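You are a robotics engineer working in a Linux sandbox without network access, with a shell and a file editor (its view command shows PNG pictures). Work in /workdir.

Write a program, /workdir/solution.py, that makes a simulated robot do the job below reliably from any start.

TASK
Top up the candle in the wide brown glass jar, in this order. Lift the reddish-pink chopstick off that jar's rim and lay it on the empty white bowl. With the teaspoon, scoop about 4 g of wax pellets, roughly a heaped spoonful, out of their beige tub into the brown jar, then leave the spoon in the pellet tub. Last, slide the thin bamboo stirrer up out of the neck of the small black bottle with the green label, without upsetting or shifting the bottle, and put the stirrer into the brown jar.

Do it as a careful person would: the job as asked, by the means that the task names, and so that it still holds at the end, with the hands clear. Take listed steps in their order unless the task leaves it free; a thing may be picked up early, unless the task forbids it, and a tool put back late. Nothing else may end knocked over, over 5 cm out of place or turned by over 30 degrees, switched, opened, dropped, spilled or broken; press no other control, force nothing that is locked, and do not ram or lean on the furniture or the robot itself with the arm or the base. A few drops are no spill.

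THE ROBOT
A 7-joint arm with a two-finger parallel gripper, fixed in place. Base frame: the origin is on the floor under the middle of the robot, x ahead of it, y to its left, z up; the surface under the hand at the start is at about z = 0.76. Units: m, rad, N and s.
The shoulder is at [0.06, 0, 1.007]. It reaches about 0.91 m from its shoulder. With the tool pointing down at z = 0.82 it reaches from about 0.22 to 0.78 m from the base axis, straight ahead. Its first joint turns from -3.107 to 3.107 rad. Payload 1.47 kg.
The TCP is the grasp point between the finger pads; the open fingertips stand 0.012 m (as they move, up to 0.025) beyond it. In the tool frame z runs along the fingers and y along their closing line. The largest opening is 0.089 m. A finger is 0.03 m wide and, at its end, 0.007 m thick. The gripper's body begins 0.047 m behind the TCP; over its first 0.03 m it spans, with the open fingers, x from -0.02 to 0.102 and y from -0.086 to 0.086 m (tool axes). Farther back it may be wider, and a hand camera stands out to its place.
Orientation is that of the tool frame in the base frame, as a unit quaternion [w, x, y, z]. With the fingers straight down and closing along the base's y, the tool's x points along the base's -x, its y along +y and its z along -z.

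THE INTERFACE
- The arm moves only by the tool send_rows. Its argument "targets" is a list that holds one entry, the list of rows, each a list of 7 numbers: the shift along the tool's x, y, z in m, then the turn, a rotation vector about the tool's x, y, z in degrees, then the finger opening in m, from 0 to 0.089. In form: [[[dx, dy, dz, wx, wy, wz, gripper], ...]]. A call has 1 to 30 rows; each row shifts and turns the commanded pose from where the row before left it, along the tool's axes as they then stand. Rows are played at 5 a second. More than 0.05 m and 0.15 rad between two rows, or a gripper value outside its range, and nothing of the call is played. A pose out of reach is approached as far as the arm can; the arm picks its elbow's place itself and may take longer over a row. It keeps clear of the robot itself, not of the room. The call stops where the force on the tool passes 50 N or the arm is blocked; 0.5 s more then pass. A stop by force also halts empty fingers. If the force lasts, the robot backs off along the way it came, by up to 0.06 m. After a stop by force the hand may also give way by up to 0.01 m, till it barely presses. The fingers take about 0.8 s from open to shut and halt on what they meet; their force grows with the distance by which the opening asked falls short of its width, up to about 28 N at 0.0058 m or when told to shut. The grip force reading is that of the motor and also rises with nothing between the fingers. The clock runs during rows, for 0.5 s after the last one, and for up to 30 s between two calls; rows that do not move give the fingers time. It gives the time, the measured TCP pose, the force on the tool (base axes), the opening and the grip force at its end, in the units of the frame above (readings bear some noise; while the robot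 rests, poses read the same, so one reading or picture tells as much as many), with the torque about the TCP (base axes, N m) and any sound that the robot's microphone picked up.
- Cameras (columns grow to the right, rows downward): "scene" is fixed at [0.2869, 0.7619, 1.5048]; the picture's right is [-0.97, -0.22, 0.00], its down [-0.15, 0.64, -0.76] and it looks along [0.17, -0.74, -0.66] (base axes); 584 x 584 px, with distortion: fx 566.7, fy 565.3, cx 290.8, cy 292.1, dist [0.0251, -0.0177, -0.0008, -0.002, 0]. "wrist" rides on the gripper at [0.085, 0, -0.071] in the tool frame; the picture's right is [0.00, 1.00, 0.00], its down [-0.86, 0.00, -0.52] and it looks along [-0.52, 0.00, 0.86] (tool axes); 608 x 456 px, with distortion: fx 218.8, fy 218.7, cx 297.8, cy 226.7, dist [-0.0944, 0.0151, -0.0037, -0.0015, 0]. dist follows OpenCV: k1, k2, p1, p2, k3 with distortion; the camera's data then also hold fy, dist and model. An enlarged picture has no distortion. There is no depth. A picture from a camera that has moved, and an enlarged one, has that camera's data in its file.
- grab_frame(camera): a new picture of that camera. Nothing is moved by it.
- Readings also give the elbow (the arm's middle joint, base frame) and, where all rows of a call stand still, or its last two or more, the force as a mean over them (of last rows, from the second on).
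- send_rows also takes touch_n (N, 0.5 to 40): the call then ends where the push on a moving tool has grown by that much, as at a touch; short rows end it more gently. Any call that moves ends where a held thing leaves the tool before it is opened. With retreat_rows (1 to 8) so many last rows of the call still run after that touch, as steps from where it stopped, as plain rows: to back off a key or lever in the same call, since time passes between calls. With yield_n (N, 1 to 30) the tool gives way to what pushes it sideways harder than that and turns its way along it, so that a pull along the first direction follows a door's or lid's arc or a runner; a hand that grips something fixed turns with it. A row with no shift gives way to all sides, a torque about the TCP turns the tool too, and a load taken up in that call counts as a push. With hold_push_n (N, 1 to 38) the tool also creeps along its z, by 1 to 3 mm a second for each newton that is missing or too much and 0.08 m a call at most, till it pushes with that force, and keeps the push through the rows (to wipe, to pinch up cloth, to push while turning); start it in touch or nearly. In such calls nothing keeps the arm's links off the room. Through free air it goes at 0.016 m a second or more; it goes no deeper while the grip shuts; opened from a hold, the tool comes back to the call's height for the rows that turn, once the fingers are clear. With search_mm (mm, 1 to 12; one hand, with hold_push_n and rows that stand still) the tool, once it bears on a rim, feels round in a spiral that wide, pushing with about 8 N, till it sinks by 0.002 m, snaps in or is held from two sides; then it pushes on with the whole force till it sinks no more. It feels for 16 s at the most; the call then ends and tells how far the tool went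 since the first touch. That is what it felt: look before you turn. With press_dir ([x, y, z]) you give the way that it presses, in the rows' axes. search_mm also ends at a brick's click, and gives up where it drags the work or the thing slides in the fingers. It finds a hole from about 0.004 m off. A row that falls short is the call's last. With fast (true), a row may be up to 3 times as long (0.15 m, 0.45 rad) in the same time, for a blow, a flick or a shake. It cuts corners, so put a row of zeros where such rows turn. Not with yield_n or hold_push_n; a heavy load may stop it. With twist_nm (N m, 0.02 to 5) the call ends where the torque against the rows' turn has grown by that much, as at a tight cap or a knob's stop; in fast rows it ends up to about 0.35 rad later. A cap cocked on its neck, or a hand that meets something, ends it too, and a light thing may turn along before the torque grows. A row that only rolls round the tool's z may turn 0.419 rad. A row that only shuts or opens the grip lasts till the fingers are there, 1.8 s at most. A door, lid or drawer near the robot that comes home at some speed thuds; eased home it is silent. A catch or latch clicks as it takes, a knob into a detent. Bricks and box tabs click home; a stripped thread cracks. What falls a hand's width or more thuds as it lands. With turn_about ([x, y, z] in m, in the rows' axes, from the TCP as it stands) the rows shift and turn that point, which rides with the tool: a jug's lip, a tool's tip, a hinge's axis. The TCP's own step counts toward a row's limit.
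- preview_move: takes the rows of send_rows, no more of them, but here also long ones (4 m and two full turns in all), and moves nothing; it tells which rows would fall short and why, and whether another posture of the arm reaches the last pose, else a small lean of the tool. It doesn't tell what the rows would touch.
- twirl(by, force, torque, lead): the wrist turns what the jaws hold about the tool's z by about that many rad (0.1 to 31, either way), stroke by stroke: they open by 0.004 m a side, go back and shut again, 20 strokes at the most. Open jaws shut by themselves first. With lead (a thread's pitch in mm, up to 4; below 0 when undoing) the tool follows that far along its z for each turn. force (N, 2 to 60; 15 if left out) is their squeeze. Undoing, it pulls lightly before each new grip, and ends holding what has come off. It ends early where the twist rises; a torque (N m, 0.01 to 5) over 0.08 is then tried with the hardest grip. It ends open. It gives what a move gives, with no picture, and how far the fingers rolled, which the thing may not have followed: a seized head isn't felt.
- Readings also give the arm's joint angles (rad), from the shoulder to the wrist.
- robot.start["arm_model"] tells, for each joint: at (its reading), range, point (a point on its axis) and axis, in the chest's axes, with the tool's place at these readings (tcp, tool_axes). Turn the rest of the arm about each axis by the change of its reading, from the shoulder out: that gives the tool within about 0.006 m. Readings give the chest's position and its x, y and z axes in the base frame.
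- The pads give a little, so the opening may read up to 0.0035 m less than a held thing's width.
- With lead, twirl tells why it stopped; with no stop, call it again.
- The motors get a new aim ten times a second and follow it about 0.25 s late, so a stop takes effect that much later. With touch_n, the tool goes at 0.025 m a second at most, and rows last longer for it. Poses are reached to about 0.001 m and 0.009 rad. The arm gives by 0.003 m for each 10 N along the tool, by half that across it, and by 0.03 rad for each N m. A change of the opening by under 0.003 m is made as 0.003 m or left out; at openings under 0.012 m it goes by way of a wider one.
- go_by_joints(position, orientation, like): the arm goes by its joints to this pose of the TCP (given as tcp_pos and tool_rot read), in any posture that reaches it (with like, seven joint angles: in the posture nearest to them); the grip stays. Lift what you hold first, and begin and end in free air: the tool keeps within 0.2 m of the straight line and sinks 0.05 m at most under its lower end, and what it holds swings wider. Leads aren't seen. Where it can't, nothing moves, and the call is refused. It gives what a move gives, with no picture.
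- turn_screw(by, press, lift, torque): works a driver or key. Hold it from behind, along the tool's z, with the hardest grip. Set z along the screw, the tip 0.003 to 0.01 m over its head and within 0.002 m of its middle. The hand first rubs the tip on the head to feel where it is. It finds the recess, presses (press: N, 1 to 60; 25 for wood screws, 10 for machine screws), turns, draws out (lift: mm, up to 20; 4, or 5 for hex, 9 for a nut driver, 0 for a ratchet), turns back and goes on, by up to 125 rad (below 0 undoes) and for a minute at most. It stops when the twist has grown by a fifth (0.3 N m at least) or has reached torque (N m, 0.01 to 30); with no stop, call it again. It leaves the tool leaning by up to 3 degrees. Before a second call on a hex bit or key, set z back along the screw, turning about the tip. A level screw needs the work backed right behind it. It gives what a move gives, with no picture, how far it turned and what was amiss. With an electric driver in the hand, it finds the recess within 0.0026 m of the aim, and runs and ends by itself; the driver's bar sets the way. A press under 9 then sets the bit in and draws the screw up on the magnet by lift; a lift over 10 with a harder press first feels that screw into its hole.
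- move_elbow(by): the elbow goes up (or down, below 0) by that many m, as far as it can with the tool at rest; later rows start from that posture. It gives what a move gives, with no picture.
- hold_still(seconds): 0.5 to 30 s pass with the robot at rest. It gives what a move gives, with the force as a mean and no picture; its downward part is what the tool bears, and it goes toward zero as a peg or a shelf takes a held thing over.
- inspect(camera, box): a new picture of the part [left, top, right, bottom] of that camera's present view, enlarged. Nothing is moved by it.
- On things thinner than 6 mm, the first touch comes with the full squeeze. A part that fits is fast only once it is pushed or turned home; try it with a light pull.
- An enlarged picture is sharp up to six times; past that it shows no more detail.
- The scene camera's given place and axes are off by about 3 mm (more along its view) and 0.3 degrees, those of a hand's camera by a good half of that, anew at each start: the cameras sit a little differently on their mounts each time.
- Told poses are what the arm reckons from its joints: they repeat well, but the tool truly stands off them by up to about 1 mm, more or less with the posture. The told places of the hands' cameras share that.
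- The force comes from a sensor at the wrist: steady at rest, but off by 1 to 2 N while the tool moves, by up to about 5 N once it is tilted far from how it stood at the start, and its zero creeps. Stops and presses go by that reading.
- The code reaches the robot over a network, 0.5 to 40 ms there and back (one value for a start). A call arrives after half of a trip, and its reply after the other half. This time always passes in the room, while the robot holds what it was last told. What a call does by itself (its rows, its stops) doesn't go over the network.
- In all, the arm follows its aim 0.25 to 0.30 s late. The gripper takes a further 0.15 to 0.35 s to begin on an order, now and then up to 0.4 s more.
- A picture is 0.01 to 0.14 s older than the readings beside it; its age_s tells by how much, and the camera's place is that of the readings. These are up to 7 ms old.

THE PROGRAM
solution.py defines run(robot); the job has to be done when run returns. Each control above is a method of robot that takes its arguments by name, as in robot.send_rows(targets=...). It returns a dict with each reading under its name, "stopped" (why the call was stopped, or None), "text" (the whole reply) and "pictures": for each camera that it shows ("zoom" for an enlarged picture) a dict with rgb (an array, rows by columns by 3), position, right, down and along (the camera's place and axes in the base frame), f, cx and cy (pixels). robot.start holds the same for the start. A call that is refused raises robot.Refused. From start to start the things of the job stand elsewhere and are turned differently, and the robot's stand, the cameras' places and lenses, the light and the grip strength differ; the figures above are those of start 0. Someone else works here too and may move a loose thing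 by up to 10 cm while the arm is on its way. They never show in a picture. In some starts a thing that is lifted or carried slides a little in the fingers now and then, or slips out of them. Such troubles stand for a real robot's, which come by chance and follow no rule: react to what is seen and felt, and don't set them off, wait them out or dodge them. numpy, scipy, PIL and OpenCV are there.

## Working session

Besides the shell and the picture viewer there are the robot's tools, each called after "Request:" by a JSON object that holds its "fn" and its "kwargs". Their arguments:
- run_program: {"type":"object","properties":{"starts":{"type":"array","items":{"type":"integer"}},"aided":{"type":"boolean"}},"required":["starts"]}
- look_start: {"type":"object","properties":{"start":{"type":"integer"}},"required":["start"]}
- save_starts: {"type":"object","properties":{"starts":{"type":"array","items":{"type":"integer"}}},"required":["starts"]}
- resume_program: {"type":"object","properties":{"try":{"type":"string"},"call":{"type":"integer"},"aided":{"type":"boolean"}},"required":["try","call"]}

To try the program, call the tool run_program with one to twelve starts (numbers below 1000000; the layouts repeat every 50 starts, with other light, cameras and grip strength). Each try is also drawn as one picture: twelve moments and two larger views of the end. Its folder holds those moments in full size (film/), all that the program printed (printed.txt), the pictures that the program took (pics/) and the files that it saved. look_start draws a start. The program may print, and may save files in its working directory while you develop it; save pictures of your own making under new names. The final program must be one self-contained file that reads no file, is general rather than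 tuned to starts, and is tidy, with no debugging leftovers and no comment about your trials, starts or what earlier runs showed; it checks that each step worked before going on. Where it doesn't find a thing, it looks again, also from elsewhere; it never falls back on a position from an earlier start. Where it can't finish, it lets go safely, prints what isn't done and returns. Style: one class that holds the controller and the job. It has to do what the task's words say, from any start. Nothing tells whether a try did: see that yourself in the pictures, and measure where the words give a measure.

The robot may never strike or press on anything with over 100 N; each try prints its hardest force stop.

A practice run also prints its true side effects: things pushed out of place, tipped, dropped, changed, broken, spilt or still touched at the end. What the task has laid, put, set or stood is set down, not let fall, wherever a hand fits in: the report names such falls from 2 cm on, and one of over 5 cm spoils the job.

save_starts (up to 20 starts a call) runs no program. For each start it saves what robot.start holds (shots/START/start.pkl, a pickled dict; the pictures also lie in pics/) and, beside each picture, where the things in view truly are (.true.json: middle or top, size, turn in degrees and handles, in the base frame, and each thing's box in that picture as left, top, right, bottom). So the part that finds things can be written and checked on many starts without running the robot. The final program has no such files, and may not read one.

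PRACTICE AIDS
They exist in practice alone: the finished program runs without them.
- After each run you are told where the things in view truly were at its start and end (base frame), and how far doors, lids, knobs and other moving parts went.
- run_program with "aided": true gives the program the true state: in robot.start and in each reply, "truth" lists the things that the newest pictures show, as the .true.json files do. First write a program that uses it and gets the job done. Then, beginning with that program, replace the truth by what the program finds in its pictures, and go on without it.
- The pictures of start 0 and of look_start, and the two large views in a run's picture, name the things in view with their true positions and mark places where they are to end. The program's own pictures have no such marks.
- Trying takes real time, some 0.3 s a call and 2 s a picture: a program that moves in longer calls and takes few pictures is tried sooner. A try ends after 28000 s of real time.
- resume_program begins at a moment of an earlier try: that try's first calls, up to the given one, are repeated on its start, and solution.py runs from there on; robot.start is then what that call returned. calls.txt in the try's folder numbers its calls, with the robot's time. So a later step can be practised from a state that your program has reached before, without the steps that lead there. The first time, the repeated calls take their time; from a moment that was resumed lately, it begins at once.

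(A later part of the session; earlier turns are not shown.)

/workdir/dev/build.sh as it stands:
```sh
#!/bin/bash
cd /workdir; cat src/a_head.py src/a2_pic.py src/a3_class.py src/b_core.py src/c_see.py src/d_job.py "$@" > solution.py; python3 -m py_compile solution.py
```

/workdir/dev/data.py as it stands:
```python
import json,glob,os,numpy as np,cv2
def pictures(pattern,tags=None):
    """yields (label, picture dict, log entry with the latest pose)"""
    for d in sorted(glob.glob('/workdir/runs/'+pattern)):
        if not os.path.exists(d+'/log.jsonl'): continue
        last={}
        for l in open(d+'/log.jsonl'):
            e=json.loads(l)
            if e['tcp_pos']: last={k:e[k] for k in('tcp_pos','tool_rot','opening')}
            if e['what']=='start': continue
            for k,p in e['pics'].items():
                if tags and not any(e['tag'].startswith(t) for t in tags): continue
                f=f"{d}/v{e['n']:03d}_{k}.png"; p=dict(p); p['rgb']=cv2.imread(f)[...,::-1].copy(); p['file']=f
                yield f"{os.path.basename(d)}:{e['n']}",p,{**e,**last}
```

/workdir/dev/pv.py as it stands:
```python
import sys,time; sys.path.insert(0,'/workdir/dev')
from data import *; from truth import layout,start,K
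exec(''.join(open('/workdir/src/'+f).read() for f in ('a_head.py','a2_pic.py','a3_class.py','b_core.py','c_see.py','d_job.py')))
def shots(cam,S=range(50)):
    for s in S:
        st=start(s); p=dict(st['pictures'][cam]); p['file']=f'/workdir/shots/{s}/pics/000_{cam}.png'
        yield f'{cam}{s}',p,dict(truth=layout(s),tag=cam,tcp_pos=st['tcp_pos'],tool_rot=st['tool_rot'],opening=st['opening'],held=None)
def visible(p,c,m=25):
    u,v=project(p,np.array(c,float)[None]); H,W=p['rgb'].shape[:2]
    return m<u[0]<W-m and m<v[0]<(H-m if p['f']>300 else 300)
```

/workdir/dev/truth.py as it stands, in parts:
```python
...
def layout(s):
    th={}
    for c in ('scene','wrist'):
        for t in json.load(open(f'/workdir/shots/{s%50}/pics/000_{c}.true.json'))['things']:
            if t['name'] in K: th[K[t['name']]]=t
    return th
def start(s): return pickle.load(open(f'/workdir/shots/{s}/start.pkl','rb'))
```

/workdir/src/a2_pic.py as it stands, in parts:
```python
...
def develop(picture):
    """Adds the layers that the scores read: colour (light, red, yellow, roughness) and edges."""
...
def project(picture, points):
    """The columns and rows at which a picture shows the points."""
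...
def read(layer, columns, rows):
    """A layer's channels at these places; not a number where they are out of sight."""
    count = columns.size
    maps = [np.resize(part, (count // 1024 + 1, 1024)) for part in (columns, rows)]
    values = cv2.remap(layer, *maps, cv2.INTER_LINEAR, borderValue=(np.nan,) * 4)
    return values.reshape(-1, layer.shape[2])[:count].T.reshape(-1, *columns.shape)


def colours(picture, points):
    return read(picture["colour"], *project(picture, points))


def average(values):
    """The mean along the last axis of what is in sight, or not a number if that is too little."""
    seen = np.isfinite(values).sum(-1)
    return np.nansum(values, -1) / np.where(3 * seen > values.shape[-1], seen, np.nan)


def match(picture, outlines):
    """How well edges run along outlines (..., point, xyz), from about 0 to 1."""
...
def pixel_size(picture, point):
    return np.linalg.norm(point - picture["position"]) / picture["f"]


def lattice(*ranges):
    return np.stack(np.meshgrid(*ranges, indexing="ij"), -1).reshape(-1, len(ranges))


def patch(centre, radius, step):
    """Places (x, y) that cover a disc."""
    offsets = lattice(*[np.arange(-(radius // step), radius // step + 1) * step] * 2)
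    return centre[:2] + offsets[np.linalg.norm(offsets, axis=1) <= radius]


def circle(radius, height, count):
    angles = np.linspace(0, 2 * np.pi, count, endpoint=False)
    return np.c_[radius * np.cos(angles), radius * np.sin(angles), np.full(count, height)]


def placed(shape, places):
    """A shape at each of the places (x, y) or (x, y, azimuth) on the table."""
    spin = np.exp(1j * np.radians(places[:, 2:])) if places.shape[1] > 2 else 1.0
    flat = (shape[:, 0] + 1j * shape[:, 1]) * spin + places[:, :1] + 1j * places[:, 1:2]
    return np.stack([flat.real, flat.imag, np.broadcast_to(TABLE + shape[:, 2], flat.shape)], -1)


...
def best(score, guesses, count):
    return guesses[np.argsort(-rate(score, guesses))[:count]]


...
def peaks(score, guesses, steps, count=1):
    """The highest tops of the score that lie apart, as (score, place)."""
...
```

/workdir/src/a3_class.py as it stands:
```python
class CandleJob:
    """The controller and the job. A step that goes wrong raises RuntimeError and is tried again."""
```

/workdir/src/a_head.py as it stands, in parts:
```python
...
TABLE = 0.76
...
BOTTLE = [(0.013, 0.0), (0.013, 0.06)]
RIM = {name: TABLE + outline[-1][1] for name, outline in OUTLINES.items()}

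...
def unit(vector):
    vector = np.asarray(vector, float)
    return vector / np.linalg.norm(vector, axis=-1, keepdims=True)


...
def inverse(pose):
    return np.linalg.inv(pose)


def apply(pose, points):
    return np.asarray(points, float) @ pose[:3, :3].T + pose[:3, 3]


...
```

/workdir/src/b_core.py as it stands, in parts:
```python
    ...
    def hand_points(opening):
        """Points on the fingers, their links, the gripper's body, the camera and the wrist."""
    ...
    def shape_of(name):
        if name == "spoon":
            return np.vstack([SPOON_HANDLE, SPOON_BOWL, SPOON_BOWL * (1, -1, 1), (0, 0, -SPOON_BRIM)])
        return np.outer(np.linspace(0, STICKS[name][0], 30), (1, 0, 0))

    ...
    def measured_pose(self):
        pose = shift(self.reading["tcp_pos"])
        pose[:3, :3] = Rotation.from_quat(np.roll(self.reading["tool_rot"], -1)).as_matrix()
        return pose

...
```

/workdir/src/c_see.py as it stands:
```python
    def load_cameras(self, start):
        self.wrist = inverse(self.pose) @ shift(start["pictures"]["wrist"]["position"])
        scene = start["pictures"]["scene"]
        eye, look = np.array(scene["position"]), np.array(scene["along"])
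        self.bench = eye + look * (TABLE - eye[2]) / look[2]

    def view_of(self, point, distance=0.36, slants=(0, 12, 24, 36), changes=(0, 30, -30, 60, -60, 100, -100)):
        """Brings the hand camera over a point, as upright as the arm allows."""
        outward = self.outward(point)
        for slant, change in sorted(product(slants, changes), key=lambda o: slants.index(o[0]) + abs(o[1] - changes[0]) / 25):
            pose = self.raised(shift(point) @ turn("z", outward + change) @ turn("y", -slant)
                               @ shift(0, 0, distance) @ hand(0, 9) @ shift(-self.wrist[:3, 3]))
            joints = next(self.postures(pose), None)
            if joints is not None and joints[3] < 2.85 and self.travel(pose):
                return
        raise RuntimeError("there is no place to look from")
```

```bash
cd /workdir/dev; cat > p2.py <<'E'
from pv import *
import collections
R={'bowl':(0.064,0.056),'tub':(0.057,0.088),'jar':(0.061,0.055)}
np.set_printoptions(precision=1,suppress=True,linewidth=170)
for lab,p,e in pictures('013_start[2345]',['find bowl','find tub','find jar','hold spoon','hold chop']):
    p=develop(p); T=Rotation.from_quat(np.roll(e['tool_rot'],-1)).as_matrix(); out=[]
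    for n,(r,h) in R.items():
        if n not in e['truth']: continue
        c=np.array(e['truth'][n]['centre']); q=np.r_[c[:2],TABLE+h]; d=unit(q-p['position'])
        if -d[2]<0.93: continue
        px=pixel_size(p,q)
        def sc(g):
            pts=placed(circle(1,0,96)*[1,1,0],g[:,:2]*0)*g[:,2,None,None]*[1,1,0]+np.c_[g[:,:2],np.full(len(g),TABLE+h)][:,None]
            return match(p,pts)
        G=lattice(np.arange(-6,7)*0.001+c[0],np.arange(-6,7)*0.001+c[1],r+np.arange(-4,5)*0.001)
        v,g=peaks(sc,G,(px,px,px))[0]
        out.append(f"{n} m{v:.2f} r{g[2]*1000:.1f} err{(np.r_[g[:2]-c[:2],0]@T)[:2]*1000} dist {np.linalg.norm(q-p['position']):.2f}")
    print(lab,e['tag'],*out)
E
OMP_NUM_THREADS=1 python3 p2.py 2>&1 | grep -v Warn
```

```text
013_start2:4 find bowl bowl m0.81 r64.0 err[ 1.8 -1.2] dist 0.30
013_start2:6 find jar jar m0.67 r60.5 err[ 2.2 -3.2] dist 0.31
013_start2:18 hold chopstick jar m0.55 r60.0 err[0.9 0.3] dist 0.17
013_start2:21 hold chopstick bowl m0.57 r63.1 err[ 1.4 -0.8] dist 0.16
013_start2:23 hold chopstick bowl m0.50 r62.6 err[ 1.5 -0.5] dist 0.10
013_start2:30 find bowl bowl m0.74 r64.0 err[ 1.6 -1.5] dist 0.30
013_start2:32 find jar jar m0.75 r60.4 err[ 1.7 -1.7] dist 0.31
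013_start2:34 find tub tub m0.76 r57.3 err[ 1.4 -0.9] dist 0.27
013_start2:50 hold spoon
013_start2:55 hold spoon tub m0.77 r56.5 err[1.3 0.4] dist 0.14
013_start2:61 hold spoon jar m0.70 r60.1 err[ 1.6 -0.6] dist 0.17
013_start2:69 hold spoon tub m0.77 r56.7 err[ 1.3 -0.2] dist 0.14
013_start2:76 find tub tub m0.74 r57.3 err[ 1.6 -1. ] dist 0.27
013_start2:78 find jar jar m0.76 r60.5 err[ 2.2 -1.7] dist 0.31
013_start2:107 find jar jar m0.71 r60.5 err[ 2.1 -1.5] dist 0.31
013_start3:4 find bowl bowl m0.81 r63.8 err[0.7 0.4] dist 0.30
013_start3:6 find jar jar m0.71 r61.0 err[ 0.8 -0.2] dist 0.31
013_start3:18 hold chopstick jar m0.57 r60.6 err[ 0.5 -0.1] dist 0.17
013_start3:21 hold chopstick bowl m0.61 r63.3 err[-0.1  0.4] dist 0.16
013_start3:23 hold chopstick bowl m0.51 r62.7 err[-0.3  0.6] dist 0.10
013_start3:30 find bowl bowl m0.71 r63.7 err[0.7 0.2] dist 0.30
013_start3:32 find jar jar m0.77 r60.8 err[0.9 0.1] dist 0.31
013_start3:34 find tub tub m0.70 r57.3 err[0.2 0.3] dist 0.27
013_start3:50 hold spoon
013_start3:57 hold spoon tub m0.68 r57.0 err[-0.3  0.7] dist 0.14
013_start3:63 hold spoon jar m0.73 r60.4 err[0.1 0.6] dist 0.17
013_start3:71 hold spoon tub m0.68 r56.8 err[-0.2  0.6] dist 0.14
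013_start3:78 find tub tub m0.66 r55.8 err[ 0.1 -1.2] dist 0.27
013_start3:80 find jar jar m0.77 r61.0 err[ 0.9 -0. ] dist 0.31
013_start3:109 find jar jar m0.73 r61.0 err[ 1.3 -0.4] dist 0.31
013_start4:4 find bowl bowl m0.83 r64.0 err[ 1.5 -1.6] dist 0.30
013_start4:6 find jar jar m0.72 r60.5 err[ 1.9 -1.7] dist 0.31
013_start4:18 hold chopstick jar m0.55 r60.1 err[ 1.6 -1.4] dist 0.17
013_start4:21 hold chopstick bowl m0.60 r63.0 err[ 0.6 -1.5] dist 0.16
013_start4:23 hold chopstick bowl m0.53 r62.5 err[ 0.3 -1.2] dist 0.10
013_start4:30 find bowl bowl m0.75 r63.8 err[ 1.6 -1.5] dist 0.30
013_start4:32 find jar jar m0.78 r60.3 err[ 2.1 -1.6] dist 0.31
013_start4:34 find tub tub m0.77 r57.5 err[ 1.8 -1.6] dist 0.27
013_start4:50 hold spoon
013_start4:55 hold spoon tub m0.78 r56.8 err[ 0.9 -0.9] dist 0.14
013_start4:61 hold spoon jar m0.70 r60.2 err[ 2.  -1.5] dist 0.17
013_start4:69 hold spoon tub m0.77 r56.8 err[ 1.5 -1.4] dist 0.14
013_start4:76 find tub tub m0.74 r57.5 err[ 1.7 -1.8] dist 0.27
013_start4:78 find jar jar m0.80 r60.5 err[ 2.1 -1.9] dist 0.31
013_start4:107 find jar jar m0.75 r60.3 err[ 2.2 -2.2] dist 0.30
013_start5:4 find bowl bowl m0.76 r64.5 err[ 4.  -1.3] dist 0.30
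013_start5:6 find jar jar m0.68 r61.2 err[ 4.3 -1.6] dist 0.31
013_start5:18 hold chopstick jar m0.54 r61.1 err[ 4.3 -2.4] dist 0.17
013_start5:21 hold chopstick bowl m0.56 r64.0 err[ 2.8 -1.3] dist 0.16
013_start5:23 hold chopstick bowl m0.46 r63.9 err[ 2.6 -1.4] dist 0.10
013_start5:30 find bowl bowl m0.70 r64.5 err[ 4.2 -1.9] dist 0.30
013_start5:32 find jar jar m0.73 r61.2 err[ 4.3 -1.9] dist 0.31
013_start5:34 find tub tub m0.72 r57.8 err[ 3.6 -1.3] dist 0.27
013_start5:50 hold spoon
013_start5:55 hold spoon tub m0.67 r57.0 err[ 3.  -1.6] dist 0.14
013_start5:61 hold spoon jar m0.72 r61.1 err[ 4.3 -1.9] dist 0.17
013_start5:69 hold spoon tub m0.68 r57.1 err[ 3.4 -2.1] dist 0.14
013_start5:76 find tub tub m0.68 r57.7 err[ 4.3 -1.2] dist 0.27
013_start5:78 find jar jar m0.74 r61.0 err[ 4.  -2.1] dist 0.30
013_start5:107 find jar jar m0.69 r61.2 err[ 4.2 -2. ] dist 0.31
```

```bash
cd /workdir
cat >> src/a2_pic.py <<'E'
def vessel_looks(picture, name, places):
    """From -1 to 1: whether what stands at the places has this vessel's colour and texture."""
    radius, height = RINGS[name]
    inside = [circle(0.016, height - 0.015, 5), circle(0.033, height - 0.015, 10)]
    if name == "jar":
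        inside[0] = circle(0.053, height - 0.01, 12)
    light, red, yellow, rough = average(colours(picture, placed(np.vstack(inside), places)))
    if name == "bowl":
        signs = [(0.04 - rough) / 0.02, (0.3 - red - yellow) / 0.1, (light - 4.8) / 0.2]
    elif name == "tub":
        signs = [(rough - 0.05) / 0.02, (0.25 - red) / 0.1, (light - 4.3) / 0.2, (yellow - 0.02) / 0.05]
    else:
        around = average(colours(picture, placed(circle(radius + 0.025, height / 2, 12), places))[0])
        signs = [(around - light - 0.15) / 0.3, (red + yellow - 0.15) / 0.1]
    return np.clip(np.min(signs, axis=0), -1, 1)


def vessels_in(picture, name, centre, radius, count=1):
    """The likeliest places of a vessel around the centre, as (score, place)."""
    def score(places):
        return match(picture, placed(circle(*RINGS[name], 64), places)) + 0.3 * (looks(places) - 1)

    def looks(places):
        return vessel_looks(picture, name, places)

    step = 1.3 * pixel_size(picture, np.r_[centre[:2], TABLE + RINGS[name][1]])
    return peaks(score, best(looks, patch(centre, radius, step), 20000), (step, step), count)


E
python3 - <<'E'
p='src/a_head.py'; s=open(p).read()
s=s.replace('''RIM = {name''','''RINGS = {"bowl": (0.064, 0.054), "tub": (0.0572, 0.087), "jar": (0.0607, 0.053)}
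RIM = {name''')
open(p,'w').write(s)
p='src/c_see.py'; s=open(p).read()
s=s.replace('''    def view_of(''','''    def blank_hand(self, picture):
        """Takes the hand, and what it holds, out of a picture's layers."""
        points = self.hand_points(self.reading["opening"])
        fingers = points[(points[:, 2] > -0.07) & (np.abs(points[:, 0]) < 0.02)]
        body = lattice((0.022, -0.03), np.linspace(-0.062, 0.062, 7), (-0.046, -0.065))
        parts = [body] + [fingers[(side * fingers[:, 1] >= 0) & (low <= fingers[:, 2]) & (fingers[:, 2] <= high)]
                          for side in (1, -1) for low, high in ((-0.025, 0.03), (-0.07, -0.02))]
        if self.held:
            cube = lattice(*[(-0.004, 0.004)] * 3)
            parts.append(apply(inverse(self.hold), self.shape_of(self.held)[:, None] + cube).reshape(-1, 3))
        mask = np.zeros(picture["rgb"].shape[:2], np.uint8)
        for part in parts:
            corners = np.transpose(project(picture, apply(self.measured_pose(), part))).astype(np.int32)
            cv2.fillConvexPoly(mask, cv2.convexHull(corners), 1)
        hidden = cv2.dilate(mask, np.ones((7, 7))) > 0
        picture["colour"][hidden] = picture["edges"][hidden] = np.nan
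        return picture

    def view_of(''')
open(p,'w').write(s)
E
cat >> dev/pv.py <<'E'
J=CandleJob(type('R',(),{'start':start(0)})())
def prep(p,e,mask=True):
    p=develop(p); J.reading=e; J.held=None
    if mask and (p['f']<300): J.blank_hand(p)
    return p
def bench(lab):
    s=int(''.join(c for c in lab.split(':')[0].split('start')[-1] if c.isdigit())); sc=start(s%50)['pictures']['scene']
    return np.array(sc['position'])+np.array(sc['along'])*(TABLE-sc['position'][2])/sc['along'][2]
E
cat > dev/p3.py <<'E'
from pv import *
import collections,warnings; warnings.simplefilter('ignore')
S=collections.defaultdict(list); t0=time.time()
src=[*shots('scene',range(0,50,2)),*pictures('013*',['survey'])] if sys.argv[1]=='a' else [*shots('wrist',range(0,50,2)),*pictures('013_start[2-5]',['find bowl','find tub','find jar'])]
for lab,p,e in src:
    p=prep(p,e)
    for n in RINGS:
        c=np.array(layout(int(lab[5:]))[n]['centre'] if ':' not in lab else e['truth'].get(n,{'centre':[9,9,0]})['centre'])
        near=e['tag']=='find '+n
        if e['tag'].startswith('find') and not near: continue
        tops=vessels_in(p,n,c if near else bench(lab),0.3 if near else 0.65,3)
        good=[v for v,g in tops if np.linalg.norm(g-c[:2])<0.025]; bad=[v for v,g in tops if np.linalg.norm(g-c[:2])>0.025]
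        if visible(p,c,30):
            S[n,e['tag'][:4]].append([max(good,default=-1),max(bad,default=-1)])
            if max(good,default=-1)<max(bad,default=-1): print('miss',lab,n,[(round(v,2),(g-c[:2]).round(2).tolist()) for v,g in tops])
for k in sorted(S): a=np.array(S[k]); print(k,len(a),'true',np.percentile(a[:,0],[0,10,50]).round(2),'false',np.percentile(a[:,1],[50,90,100]).round(2))
print(time.time()-t0)
E
cd dev; export OMP_NUM_THREADS=1; (python3 p3.py a > /tmp/a.txt 2>&1 & python3 p3.py b > /tmp/b.txt 2>&1; wait); cat /tmp/a.txt /tmp/b.txt; python3 - <<'E'
from pv import *
ims=[]
for lab,p,e in [*pictures('013_start2',['survey','find bowl','confirm spoon'])][:4]:
    p=prep(p,e); im=p['rgb'].copy(); im[np.isnan(p['edges'][...,0]),1]//=2; im[np.isnan(p['edges'][...,0]),2]=200; ims.append(im)
cv2.imwrite('/tmp/m.png',np.hstack([ims[0],ims[2],ims[3]])[...,::-1])
E
```

```text
miss scene0 bowl [(np.float64(0.23), [0.12, -0.23]), (np.float64(0.22), [0.06, -0.23]), (np.float64(0.21), [-0.07, -0.23])]
miss scene0 jar [(np.float64(0.37), [-0.18, 0.12]), (np.float64(0.24), [-0.02, 0.05]), (np.float64(0.24), [-0.0, 0.01])]
miss scene2 bowl [(np.float64(0.19), [0.22, -0.2]), (np.float64(0.18), [0.21, -0.09]), (np.float64(0.17), [0.21, 0.13])]
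miss scene8 bowl [(np.float64(0.22), [-0.04, -0.01]), (np.float64(0.19), [0.18, -0.2]), (np.float64(0.18), [0.07, -0.2])]
miss scene8 jar [(np.float64(0.43), [-0.25, -0.25]), (np.float64(0.34), [0.0, -0.0]), (np.float64(0.25), [0.02, 0.04])]
miss scene12 jar [(np.float64(0.34), [-0.29, -0.14]), (np.float64(0.28), [0.01, 0.01]), (np.float64(0.25), [-0.27, -0.06])]
miss scene22 jar [(np.float64(0.35), [-0.04, -0.03]), (np.float64(0.34), [-0.0, -0.0]), (np.float64(0.23), [0.09, 0.09])]
miss scene30 jar [(np.float64(0.42), [-0.29, -0.09]), (np.float64(0.28), [-0.02, 0.04]), (np.float64(0.25), [0.02, -0.02])]
miss scene44 bowl [(np.float64(0.27), [-0.55, -0.21]), (np.float64(0.24), [-0.52, -0.24]), (np.float64(0.23), [-0.6, -0.26])]
miss scene44 jar [(np.float64(0.38), [-0.28, -0.17]), (np.float64(0.3), [-0.04, 0.04]), (np.float64(0.3), [0.0, 0.01])]
miss scene46 jar [(np.float64(0.36), [-0.05, -0.03]), (np.float64(0.32), [0.3, 0.61]), (np.float64(0.27), [-0.0, 0.0])]
miss 013_start9:2 jar [(np.float64(0.27), [-0.0, -0.03]), (np.float64(0.25), [0.23, -0.44]), (np.float64(0.24), [-0.0, 0.0])]
('bowl', 'scen') 25 true [-1.   -1.    0.56] false [0.23 0.33 0.4 ]
('bowl', 'surv') 6 true [0.45 0.47 0.64] false [0.28 0.3  0.31]
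('jar', 'scen') 25 true [-1.    0.27  0.39] false [0.34 0.39 0.43]
('jar', 'surv') 5 true [0.24 0.26 0.34] false [0.22 0.29 0.31]
('tub', 'scen') 25 true [0.48 0.51 0.58] false [0.27 0.33 0.44]
('tub', 'surv') 8 true [0.56 0.57 0.58] false [-1.    0.19  0.2 ]
40.25571274757385
miss wrist0 jar [(np.float64(0.2), [0.24, 0.47]), (np.float64(0.16), [-0.03, -0.03]), (np.float64(0.14), [-0.43, -0.37])]
miss wrist4 jar [(np.float64(0.34), [-0.03, 0.04]), (np.float64(0.32), [-0.0, -0.01]), (np.float64(0.23), [-0.03, 0.06])]
miss wrist6 jar [(np.float64(0.42), [-0.26, -0.14]), (np.float64(0.27), [-0.02, 0.02]), (np.float64(0.2), [-0.1, -0.1])]
miss wrist10 jar [(np.float64(0.39), [-0.05, -0.01]), (np.float64(0.27), [-0.0, -0.01]), (np.float64(0.23), [-0.04, 0.03])]
miss wrist18 bowl [(np.float64(0.24), [0.21, -0.17]), (np.float64(0.21), [0.21, 0.16]), (np.float64(0.2), [-0.02, 0.42])]
miss wrist18 jar [(np.float64(0.25), [-0.11, -0.76]), (np.float64(0.25), [-0.03, -0.02]), (np.float64(0.23), [-0.14, -0.64])]
miss wrist26 jar [(np.float64(0.39), [0.25, -0.28]), (np.float64(0.27), [-0.09, -0.78]), (np.float64(0.27), [-0.13, -0.7])]
miss wrist28 jar [(np.float64(0.41), [-0.04, -0.0]), (np.float64(0.24), [-0.46, -0.22]), (np.float64(0.23), [-0.46, -0.19])]
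miss wrist30 jar [(np.float64(0.31), [-0.03, 0.0]), (np.float64(0.27), [-0.0, 0.0]), (np.float64(0.24), [-0.05, -0.04])]
miss wrist32 jar [(np.float64(0.39), [-0.04, -0.01]), (np.float64(0.26), [-0.0, -0.0]), (np.float64(0.25), [-0.46, -0.27])]
miss wrist34 bowl [(np.float64(0.2), [-0.08, -0.24]), (np.float64(0.17), [-0.16, -0.24]), (np.float64(0.16), [-0.02, -0.24])]
miss wrist34 jar [(np.float64(0.31), [-0.03, 0.0]), (np.float64(0.25), [-0.0, 0.0]), (np.float64(0.22), [-0.04, 0.62])]
miss wrist36 jar [(np.float64(0.3), [-0.04, -0.0]), (np.float64(0.3), [0.0, -0.0]), (np.float64(0.29), [-0.03, -0.01])]
miss wrist38 jar [(np.float64(0.37), [0.24, -0.3]), (np.float64(0.3), [0.05, -0.07]), (np.float64(0.25), [-0.13, -0.44])]
miss wrist40 jar [(np.float64(0.3), [-0.19, -0.15]), (np.float64(0.2), [-0.11, 0.16]), (np.float64(0.19), [-0.47, 0.09])]
miss wrist42 jar [(np.float64(0.36), [0.27, -0.3]), (np.float64(0.2), [-0.47, 0.2]), (np.float64(0.19), [0.17, -0.25])]
miss wrist44 jar [(np.float64(0.34), [-0.03, -0.01]), (np.float64(0.25), [-0.0, 0.0]), (np.float64(0.22), [-0.05, -0.01])]
miss wrist48 jar [(np.float64(0.35), [-0.03, 0.05]), (np.float64(0.32), [-0.01, 0.01]), (np.float64(0.25), [-0.3, 0.1])]
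('bowl', 'find') 8 true [0.52 0.52 0.73] false [0.17 0.19 0.2 ]
('bowl', 'wris') 18 true [-1.   -0.01  0.55] false [0.22 0.27 0.28]
('jar', 'find') 16 true [0.52 0.56 0.64] false [-1. -1. -1.]
('jar', 'wris') 21 true [-1.   -1.    0.26] false [0.31 0.39 0.42]
('tub', 'find') 8 true [0.62 0.63 0.68] false [-1. -1. -1.]
('tub', 'wris') 18 true [0.25 0.35 0.56] false [0.22 0.34 0.43]
36.92452025413513
```

View /tmp/m.png

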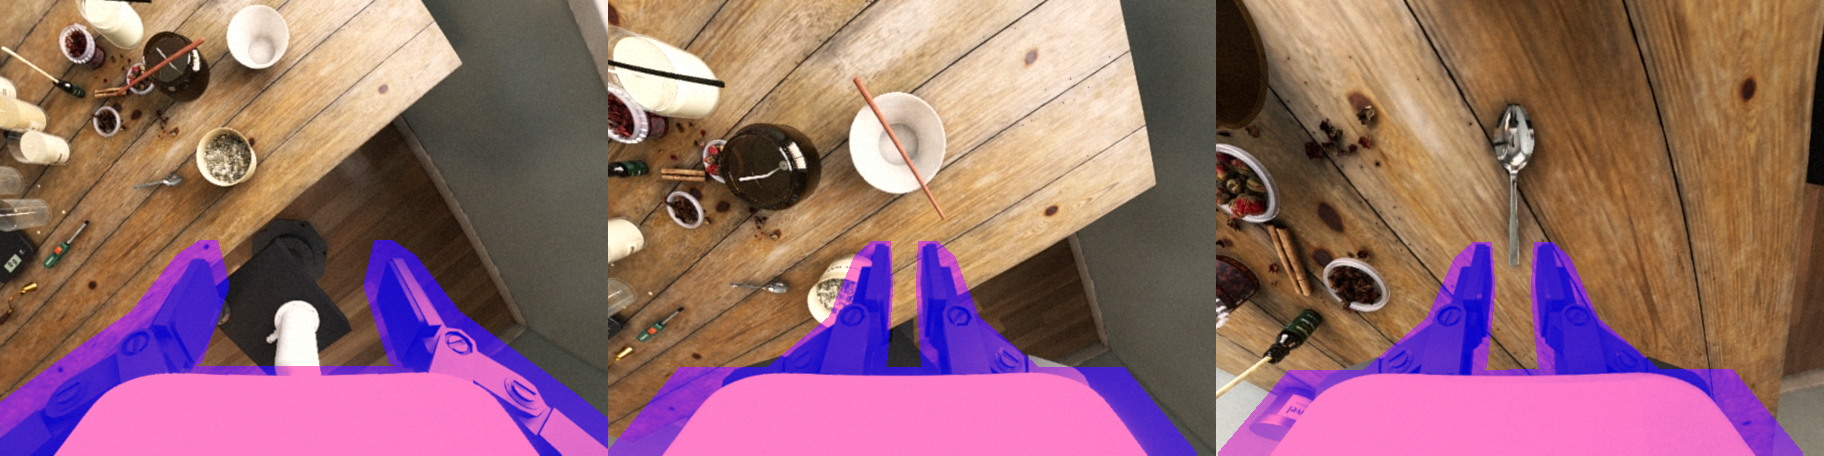

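```bash
cd /workdir; ls; ls src dev; cat dev/build.sh; cat src/a_head.py src/a2_pic.py src/a3_class.py
```

```text
__pycache__
dev
pics
runs
shots
solution.py
src
start0
dev:
aided.py
base.py
build.sh
data.py
e1.py
e2.py
e3.py
e4.py
e5.py
e6.py
fake.py
hold.pkl
kin.py
m1.png
m2.png
mont.py
p1.py
p2.py
p3.py
pv.py
stub.py
summ.py
t1.py
t2.py
t3.py
t4.py
t5.py
tools.py
truth.py
x1.py
x2.py
x3.py

src:
a2_pic.py
a3_class.py
a_head.py
b_core.py
c_see.py
d_job.py
#!/bin/bash
cd /workdir; cat src/a_head.py src/a2_pic.py src/a3_class.py src/b_core.py src/c_see.py src/d_job.py "$@" > solution.py; python3 -m py_compile solution.py
"""Tops up a candle: chopstick onto the bowl, a spoonful of pellets and the stirrer into the jar.

Poses are 4 x 4 matrices in the base frame, lengths are in m and angles in degrees.
"""

from itertools import product

import cv2
import numpy as np
from scipy import ndimage, optimize, signal
from scipy.spatial.transform import Rotation

TABLE = 0.76
FREE_AIR = TABLE + 0.21
UP = np.array([0.0, 0.0, 1.0])

FINGER_TIP = 0.025
WIDE_OPEN = 0.089
AJAR = 0.026

# Round things as (radius, height) outlines; a vessel's outline ends at its rim.
OUTLINES = {
    "bowl": [(0.0, 0.008), (0.028, 0.008), (0.064, 0.056)],
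    "tub": [(0.052, 0.0), (0.057, 0.088)],
    "jar": [(0.061, 0.0), (0.061, 0.055), (0.050, 0.066), (0.050, 0.079)],
}
WICK = [(0.006, 0.0), (0.006, 0.113), (0.0, 0.113)]
BOTTLE = [(0.013, 0.0), (0.013, 0.06)]
RINGS = {"bowl": (0.064, 0.054), "tub": (0.0572, 0.087), "jar": (0.0607, 0.053)}
RIM = {name: TABLE + outline[-1][1] for name, outline in OUTLINES.items()}

# Sticks as (length, radius).
STICKS = {"chopstick": (0.215, 0.0036), "stirrer": (0.15, 0.0025)}

# The spoon as (along, half width, height) from the middle of its bowl's brim, lying on the table.
SPOON_BRIM = 0.010
SPOON_HANDLE = np.array([
    (-0.117, 0.0010, -0.0075), (-0.115, 0.0034, -0.0078), (-0.110, 0.0046, -0.0082),
    (-0.097, 0.0046, -0.0078), (-0.087, 0.0042, -0.0060), (-0.077, 0.0038, -0.0037),
    (-0.057, 0.0028, -0.0005), (-0.040, 0.0022, 0.0024), (-0.030, 0.0022, 0.0030),
    (-0.025, 0.0027, 0.0022)])
SPOON_BOWL = np.array([
    (-0.0225, 0.0036, 0.0015), (-0.0190, 0.0075, 0.0008), (-0.0140, 0.0112, 0.0),
    (-0.0080, 0.0137, -0.0005), (0.0, 0.0146, -0.0007), (0.0070, 0.0135, -0.0007),
    (0.0130, 0.0110, -0.0005), (0.0190, 0.0072, 0.0), (0.0225, 0.0036, 0.0),
    (0.0233, 0.0008, 0.0)])
SPOON_GRIP = -0.052

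# The spoon's ways in the tub, as (forward of its middle, over its rim, pitch).
SCOOP = [(-0.005, 0.045, 0), (-0.010, 0.012, 48), (-0.010, -0.018, 48), (0.004, -0.038, 46),
         (0.025, -0.038, 37), (0.027, -0.028, 30), (0.027, -0.017, 22), (0.024, -0.007, 15),
         (0.018, 0.004, 8), (0.010, 0.018, -2), (0.000, 0.045, -2)]
REST = [(0.0, 0.045, 0), (0.004, 0.010, 32), (0.010, -0.015, 32), (0.024, -0.029, 29)]


def unit(vector):
    vector = np.asarray(vector, float)
    return vector / np.linalg.norm(vector, axis=-1, keepdims=True)


def shift(*offset):
    pose = np.eye(4)
    pose[:3, 3] = np.ravel(offset)
    return pose


def turn(axis, angle):
    axis = np.eye(3)["xyz".index(axis)] if isinstance(axis, str) else unit(axis)
    pose = np.eye(4)
    pose[:3, :3] = cv2.Rodrigues(axis * np.radians(angle))[0]
    return pose


def inverse(pose):
    return np.linalg.inv(pose)


def apply(pose, points):
    return np.asarray(points, float) @ pose[:3, :3].T + pose[:3, 3]


def heading(vector):
    return np.degrees(np.arctan2(vector[1], vector[0]))


def gap(first, second):
    """The distance and the angle between two poses."""
    cosine = (np.trace(first[:3, :3].T @ second[:3, :3]) - 1) / 2
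    return np.linalg.norm(first[:3, 3] - second[:3, 3]), np.degrees(np.arccos(np.clip(cosine, -1, 1)))


def blend(first, second, share):
    pose = np.eye(4)
    twist = Rotation.from_matrix(first[:3, :3].T @ second[:3, :3]).as_rotvec()
    pose[:3, :3] = first[:3, :3] @ Rotation.from_rotvec(twist * share).as_matrix()
    pose[:3, 3] = first[:3, 3] + share * (second[:3, 3] - first[:3, 3])
    return pose


def subdivide(poses, step, angle):
    """The poses after the first, with enough between them to keep to this step and angle."""
    path = []
    for first, second in zip(poses, poses[1:]):
        distance, rotation = gap(first, second)
        count = max(1, int(np.ceil(max(distance / step, rotation / angle))))
        path += [blend(first, second, k / count) for k in range(1, count)] + [second]
    return path


def hand(azimuth, lean=0.0):
    """Fingers down, the camera toward the azimuth, the fingertips leaning that way too."""
    return turn("z", azimuth) @ turn("y", -lean) @ turn("x", 180)


def along(origin, direction):
    """A stick's frame: x along it and z as near to up as can be."""
    direction = unit(direction)
    return shift(origin) @ turn("z", heading(direction)) @ turn("y", -np.degrees(np.arcsin(direction[2])))


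# -------------------------------------------------------------------- reading pictures

def develop(picture):
    """Adds the layers that the scores read: colour (light, red, yellow, roughness) and edges."""
    red, green, blue = np.moveaxis(np.log(picture["rgb"].astype(np.float32) + 20), 2, 0)
    colour = cv2.GaussianBlur(np.dstack([(red + green + blue) / 3, red - green, green - blue]), (0, 0), 0.7)
    slope = (cv2.Sobel(colour, -1, 1, 0) + 1j * cv2.Sobel(colour, -1, 0, 1)) / 8
    energy, grain = (np.abs(slope) ** 2).sum(2), (slope ** 2).sum(2)
    grain = np.dstack([grain.real, grain.imag])
    edges = grain / (cv2.dilate(energy, np.ones((3, 3))) + 2e-4)[..., None]
    lined = np.linalg.norm(cv2.GaussianBlur(grain, (0, 0), 2), axis=2)
    rough = np.sqrt(np.maximum(cv2.GaussianBlur(energy, (0, 0), 2) - lined, 0))
    return {"fy": picture["f"], "dist": np.zeros(5), **picture, "position": np.array(picture["position"]),
            "axes": np.array([picture["right"], picture["down"], picture["along"]]),
            "colour": np.dstack([colour, rough]), "edges": edges}


def project(picture, points):
    """The columns and rows at which a picture shows the points."""
    x, y, z = np.moveaxis(((points - picture["position"]) @ picture["axes"].T).astype(np.float32), -1, 0)
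    z = np.maximum(z, 0.47 * np.hypot(x, y) + 1e-6)
    x, y = x / z, y / z
    k1, k2, p1, p2, k3 = map(float, picture["dist"])
    square = x * x + y * y
    scale = 1 + square * (k1 + square * (k2 + square * k3)) + 2 * (p1 * y + p2 * x)
    return (picture["cx"] + picture["f"] * (x * scale + p2 * square),
            picture["cy"] + picture["fy"] * (y * scale + p1 * square))


def read(layer, columns, rows):
    """A layer's channels at these places; not a number where they are out of sight."""
    count = columns.size
    maps = [np.resize(part, (count // 1024 + 1, 1024)) for part in (columns, rows)]
    values = cv2.remap(layer, *maps, cv2.INTER_LINEAR, borderValue=(np.nan,) * 4)
    return values.reshape(-1, layer.shape[2])[:count].T.reshape(-1, *columns.shape)


def colours(picture, points):
    return read(picture["colour"], *project(picture, points))


def average(values):
    """The mean along the last axis of what is in sight, or not a number if that is too little."""
    seen = np.isfinite(values).sum(-1)
    return np.nansum(values, -1) / np.where(3 * seen > values.shape[-1], seen, np.nan)


def match(picture, outlines):
    """How well edges run along outlines (..., point, xyz), from about 0 to 1."""
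    columns, rows = project(picture, outlines)
    across, down = np.gradient(columns, axis=-1), np.gradient(rows, axis=-1)
    real, imaginary = np.nan_to_num(read(picture["edges"], columns, rows))
    agreement = real * (down * down - across * across) - 2 * imaginary * across * down
    return (agreement / (across * across + down * down + 1e-9)).mean(-1)


def pixel_size(picture, point):
    return np.linalg.norm(point - picture["position"]) / picture["f"]


def lattice(*ranges):
    return np.stack(np.meshgrid(*ranges, indexing="ij"), -1).reshape(-1, len(ranges))


def patch(centre, radius, step):
    """Places (x, y) that cover a disc."""
    offsets = lattice(*[np.arange(-(radius // step), radius // step + 1) * step] * 2)
    return centre[:2] + offsets[np.linalg.norm(offsets, axis=1) <= radius]


def circle(radius, height, count):
    angles = np.linspace(0, 2 * np.pi, count, endpoint=False)
    return np.c_[radius * np.cos(angles), radius * np.sin(angles), np.full(count, height)]


def placed(shape, places):
    """A shape at each of the places (x, y) or (x, y, azimuth) on the table."""
    spin = np.exp(1j * np.radians(places[:, 2:])) if places.shape[1] > 2 else 1.0
    flat = (shape[:, 0] + 1j * shape[:, 1]) * spin + places[:, :1] + 1j * places[:, 1:2]
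    return np.stack([flat.real, flat.imag, np.broadcast_to(TABLE + shape[:, 2], flat.shape)], -1)


def rate(score, guesses):
    parts = [score(guesses[begin:begin + 10000]) for begin in range(0, len(guesses), 10000)]
    return np.nan_to_num(np.concatenate(parts), nan=-9.0)


def best(score, guesses, count):
    return guesses[np.argsort(-rate(score, guesses))[:count]]


def climb(score, guess, steps):
    """The top of the score next to the guess, as (score, place)."""
    moves = lattice(*[(0.0, -step, step) for step in steps])
    for _ in range(4):
        for _ in range(12):
            values = rate(score, guess + moves)
            guess = guess + moves[values.argmax()]
            if not values.argmax():
                break
        moves = moves / 2
    return values.max(), guess


def peaks(score, guesses, steps, count=1):
    """The highest tops of the score that lie apart, as (score, place)."""
    guesses, tops = best(score, guesses, 3000), []
    while len(guesses) and len(tops) < count + 2:
        tops.append(climb(score, guesses[0], steps))
        guesses = guesses[np.linalg.norm(guesses[:, :2] - guesses[0, :2], axis=1) > 8 * steps[0]]
    return sorted(tops, key=lambda top: -top[0])[:count]


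def vessel_looks(picture, name, places):
    """From -1 to 1: whether what stands at the places has this vessel's colour and texture."""
    radius, height = RINGS[name]
    inside = [circle(0.016, height - 0.015, 5), circle(0.033, height - 0.015, 10)]
    if name == "jar":
        inside[0] = circle(0.053, height - 0.01, 12)
    light, red, yellow, rough = average(colours(picture, placed(np.vstack(inside), places)))
    if name == "bowl":
        signs = [(0.04 - rough) / 0.02, (0.3 - red - yellow) / 0.1, (light - 4.8) / 0.2]
    elif name == "tub":
        signs = [(rough - 0.05) / 0.02, (0.25 - red) / 0.1, (light - 4.3) / 0.2, (yellow - 0.02) / 0.05]
    else:
        around = average(colours(picture, placed(circle(radius + 0.025, height / 2, 12), places))[0])
        signs = [(around - light - 0.15) / 0.3, (red + yellow - 0.15) / 0.1]
    return np.clip(np.min(signs, axis=0), -1, 1)


def vessels_in(picture, name, centre, radius, count=1):
    """The likeliest places of a vessel around the centre, as (score, place)."""
    def score(places):
        return match(picture, placed(circle(*RINGS[name], 64), places)) + 0.3 * (looks(places) - 1)

    def looks(places):
        return vessel_looks(picture, name, places)

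    step = 1.3 * pixel_size(picture, np.r_[centre[:2], TABLE + RINGS[name][1]])
    return peaks(score, best(looks, patch(centre, radius, step), 20000), (step, step), count)


class CandleJob:
    """The controller and the job. A step that goes wrong raises RuntimeError and is tried again."""
```

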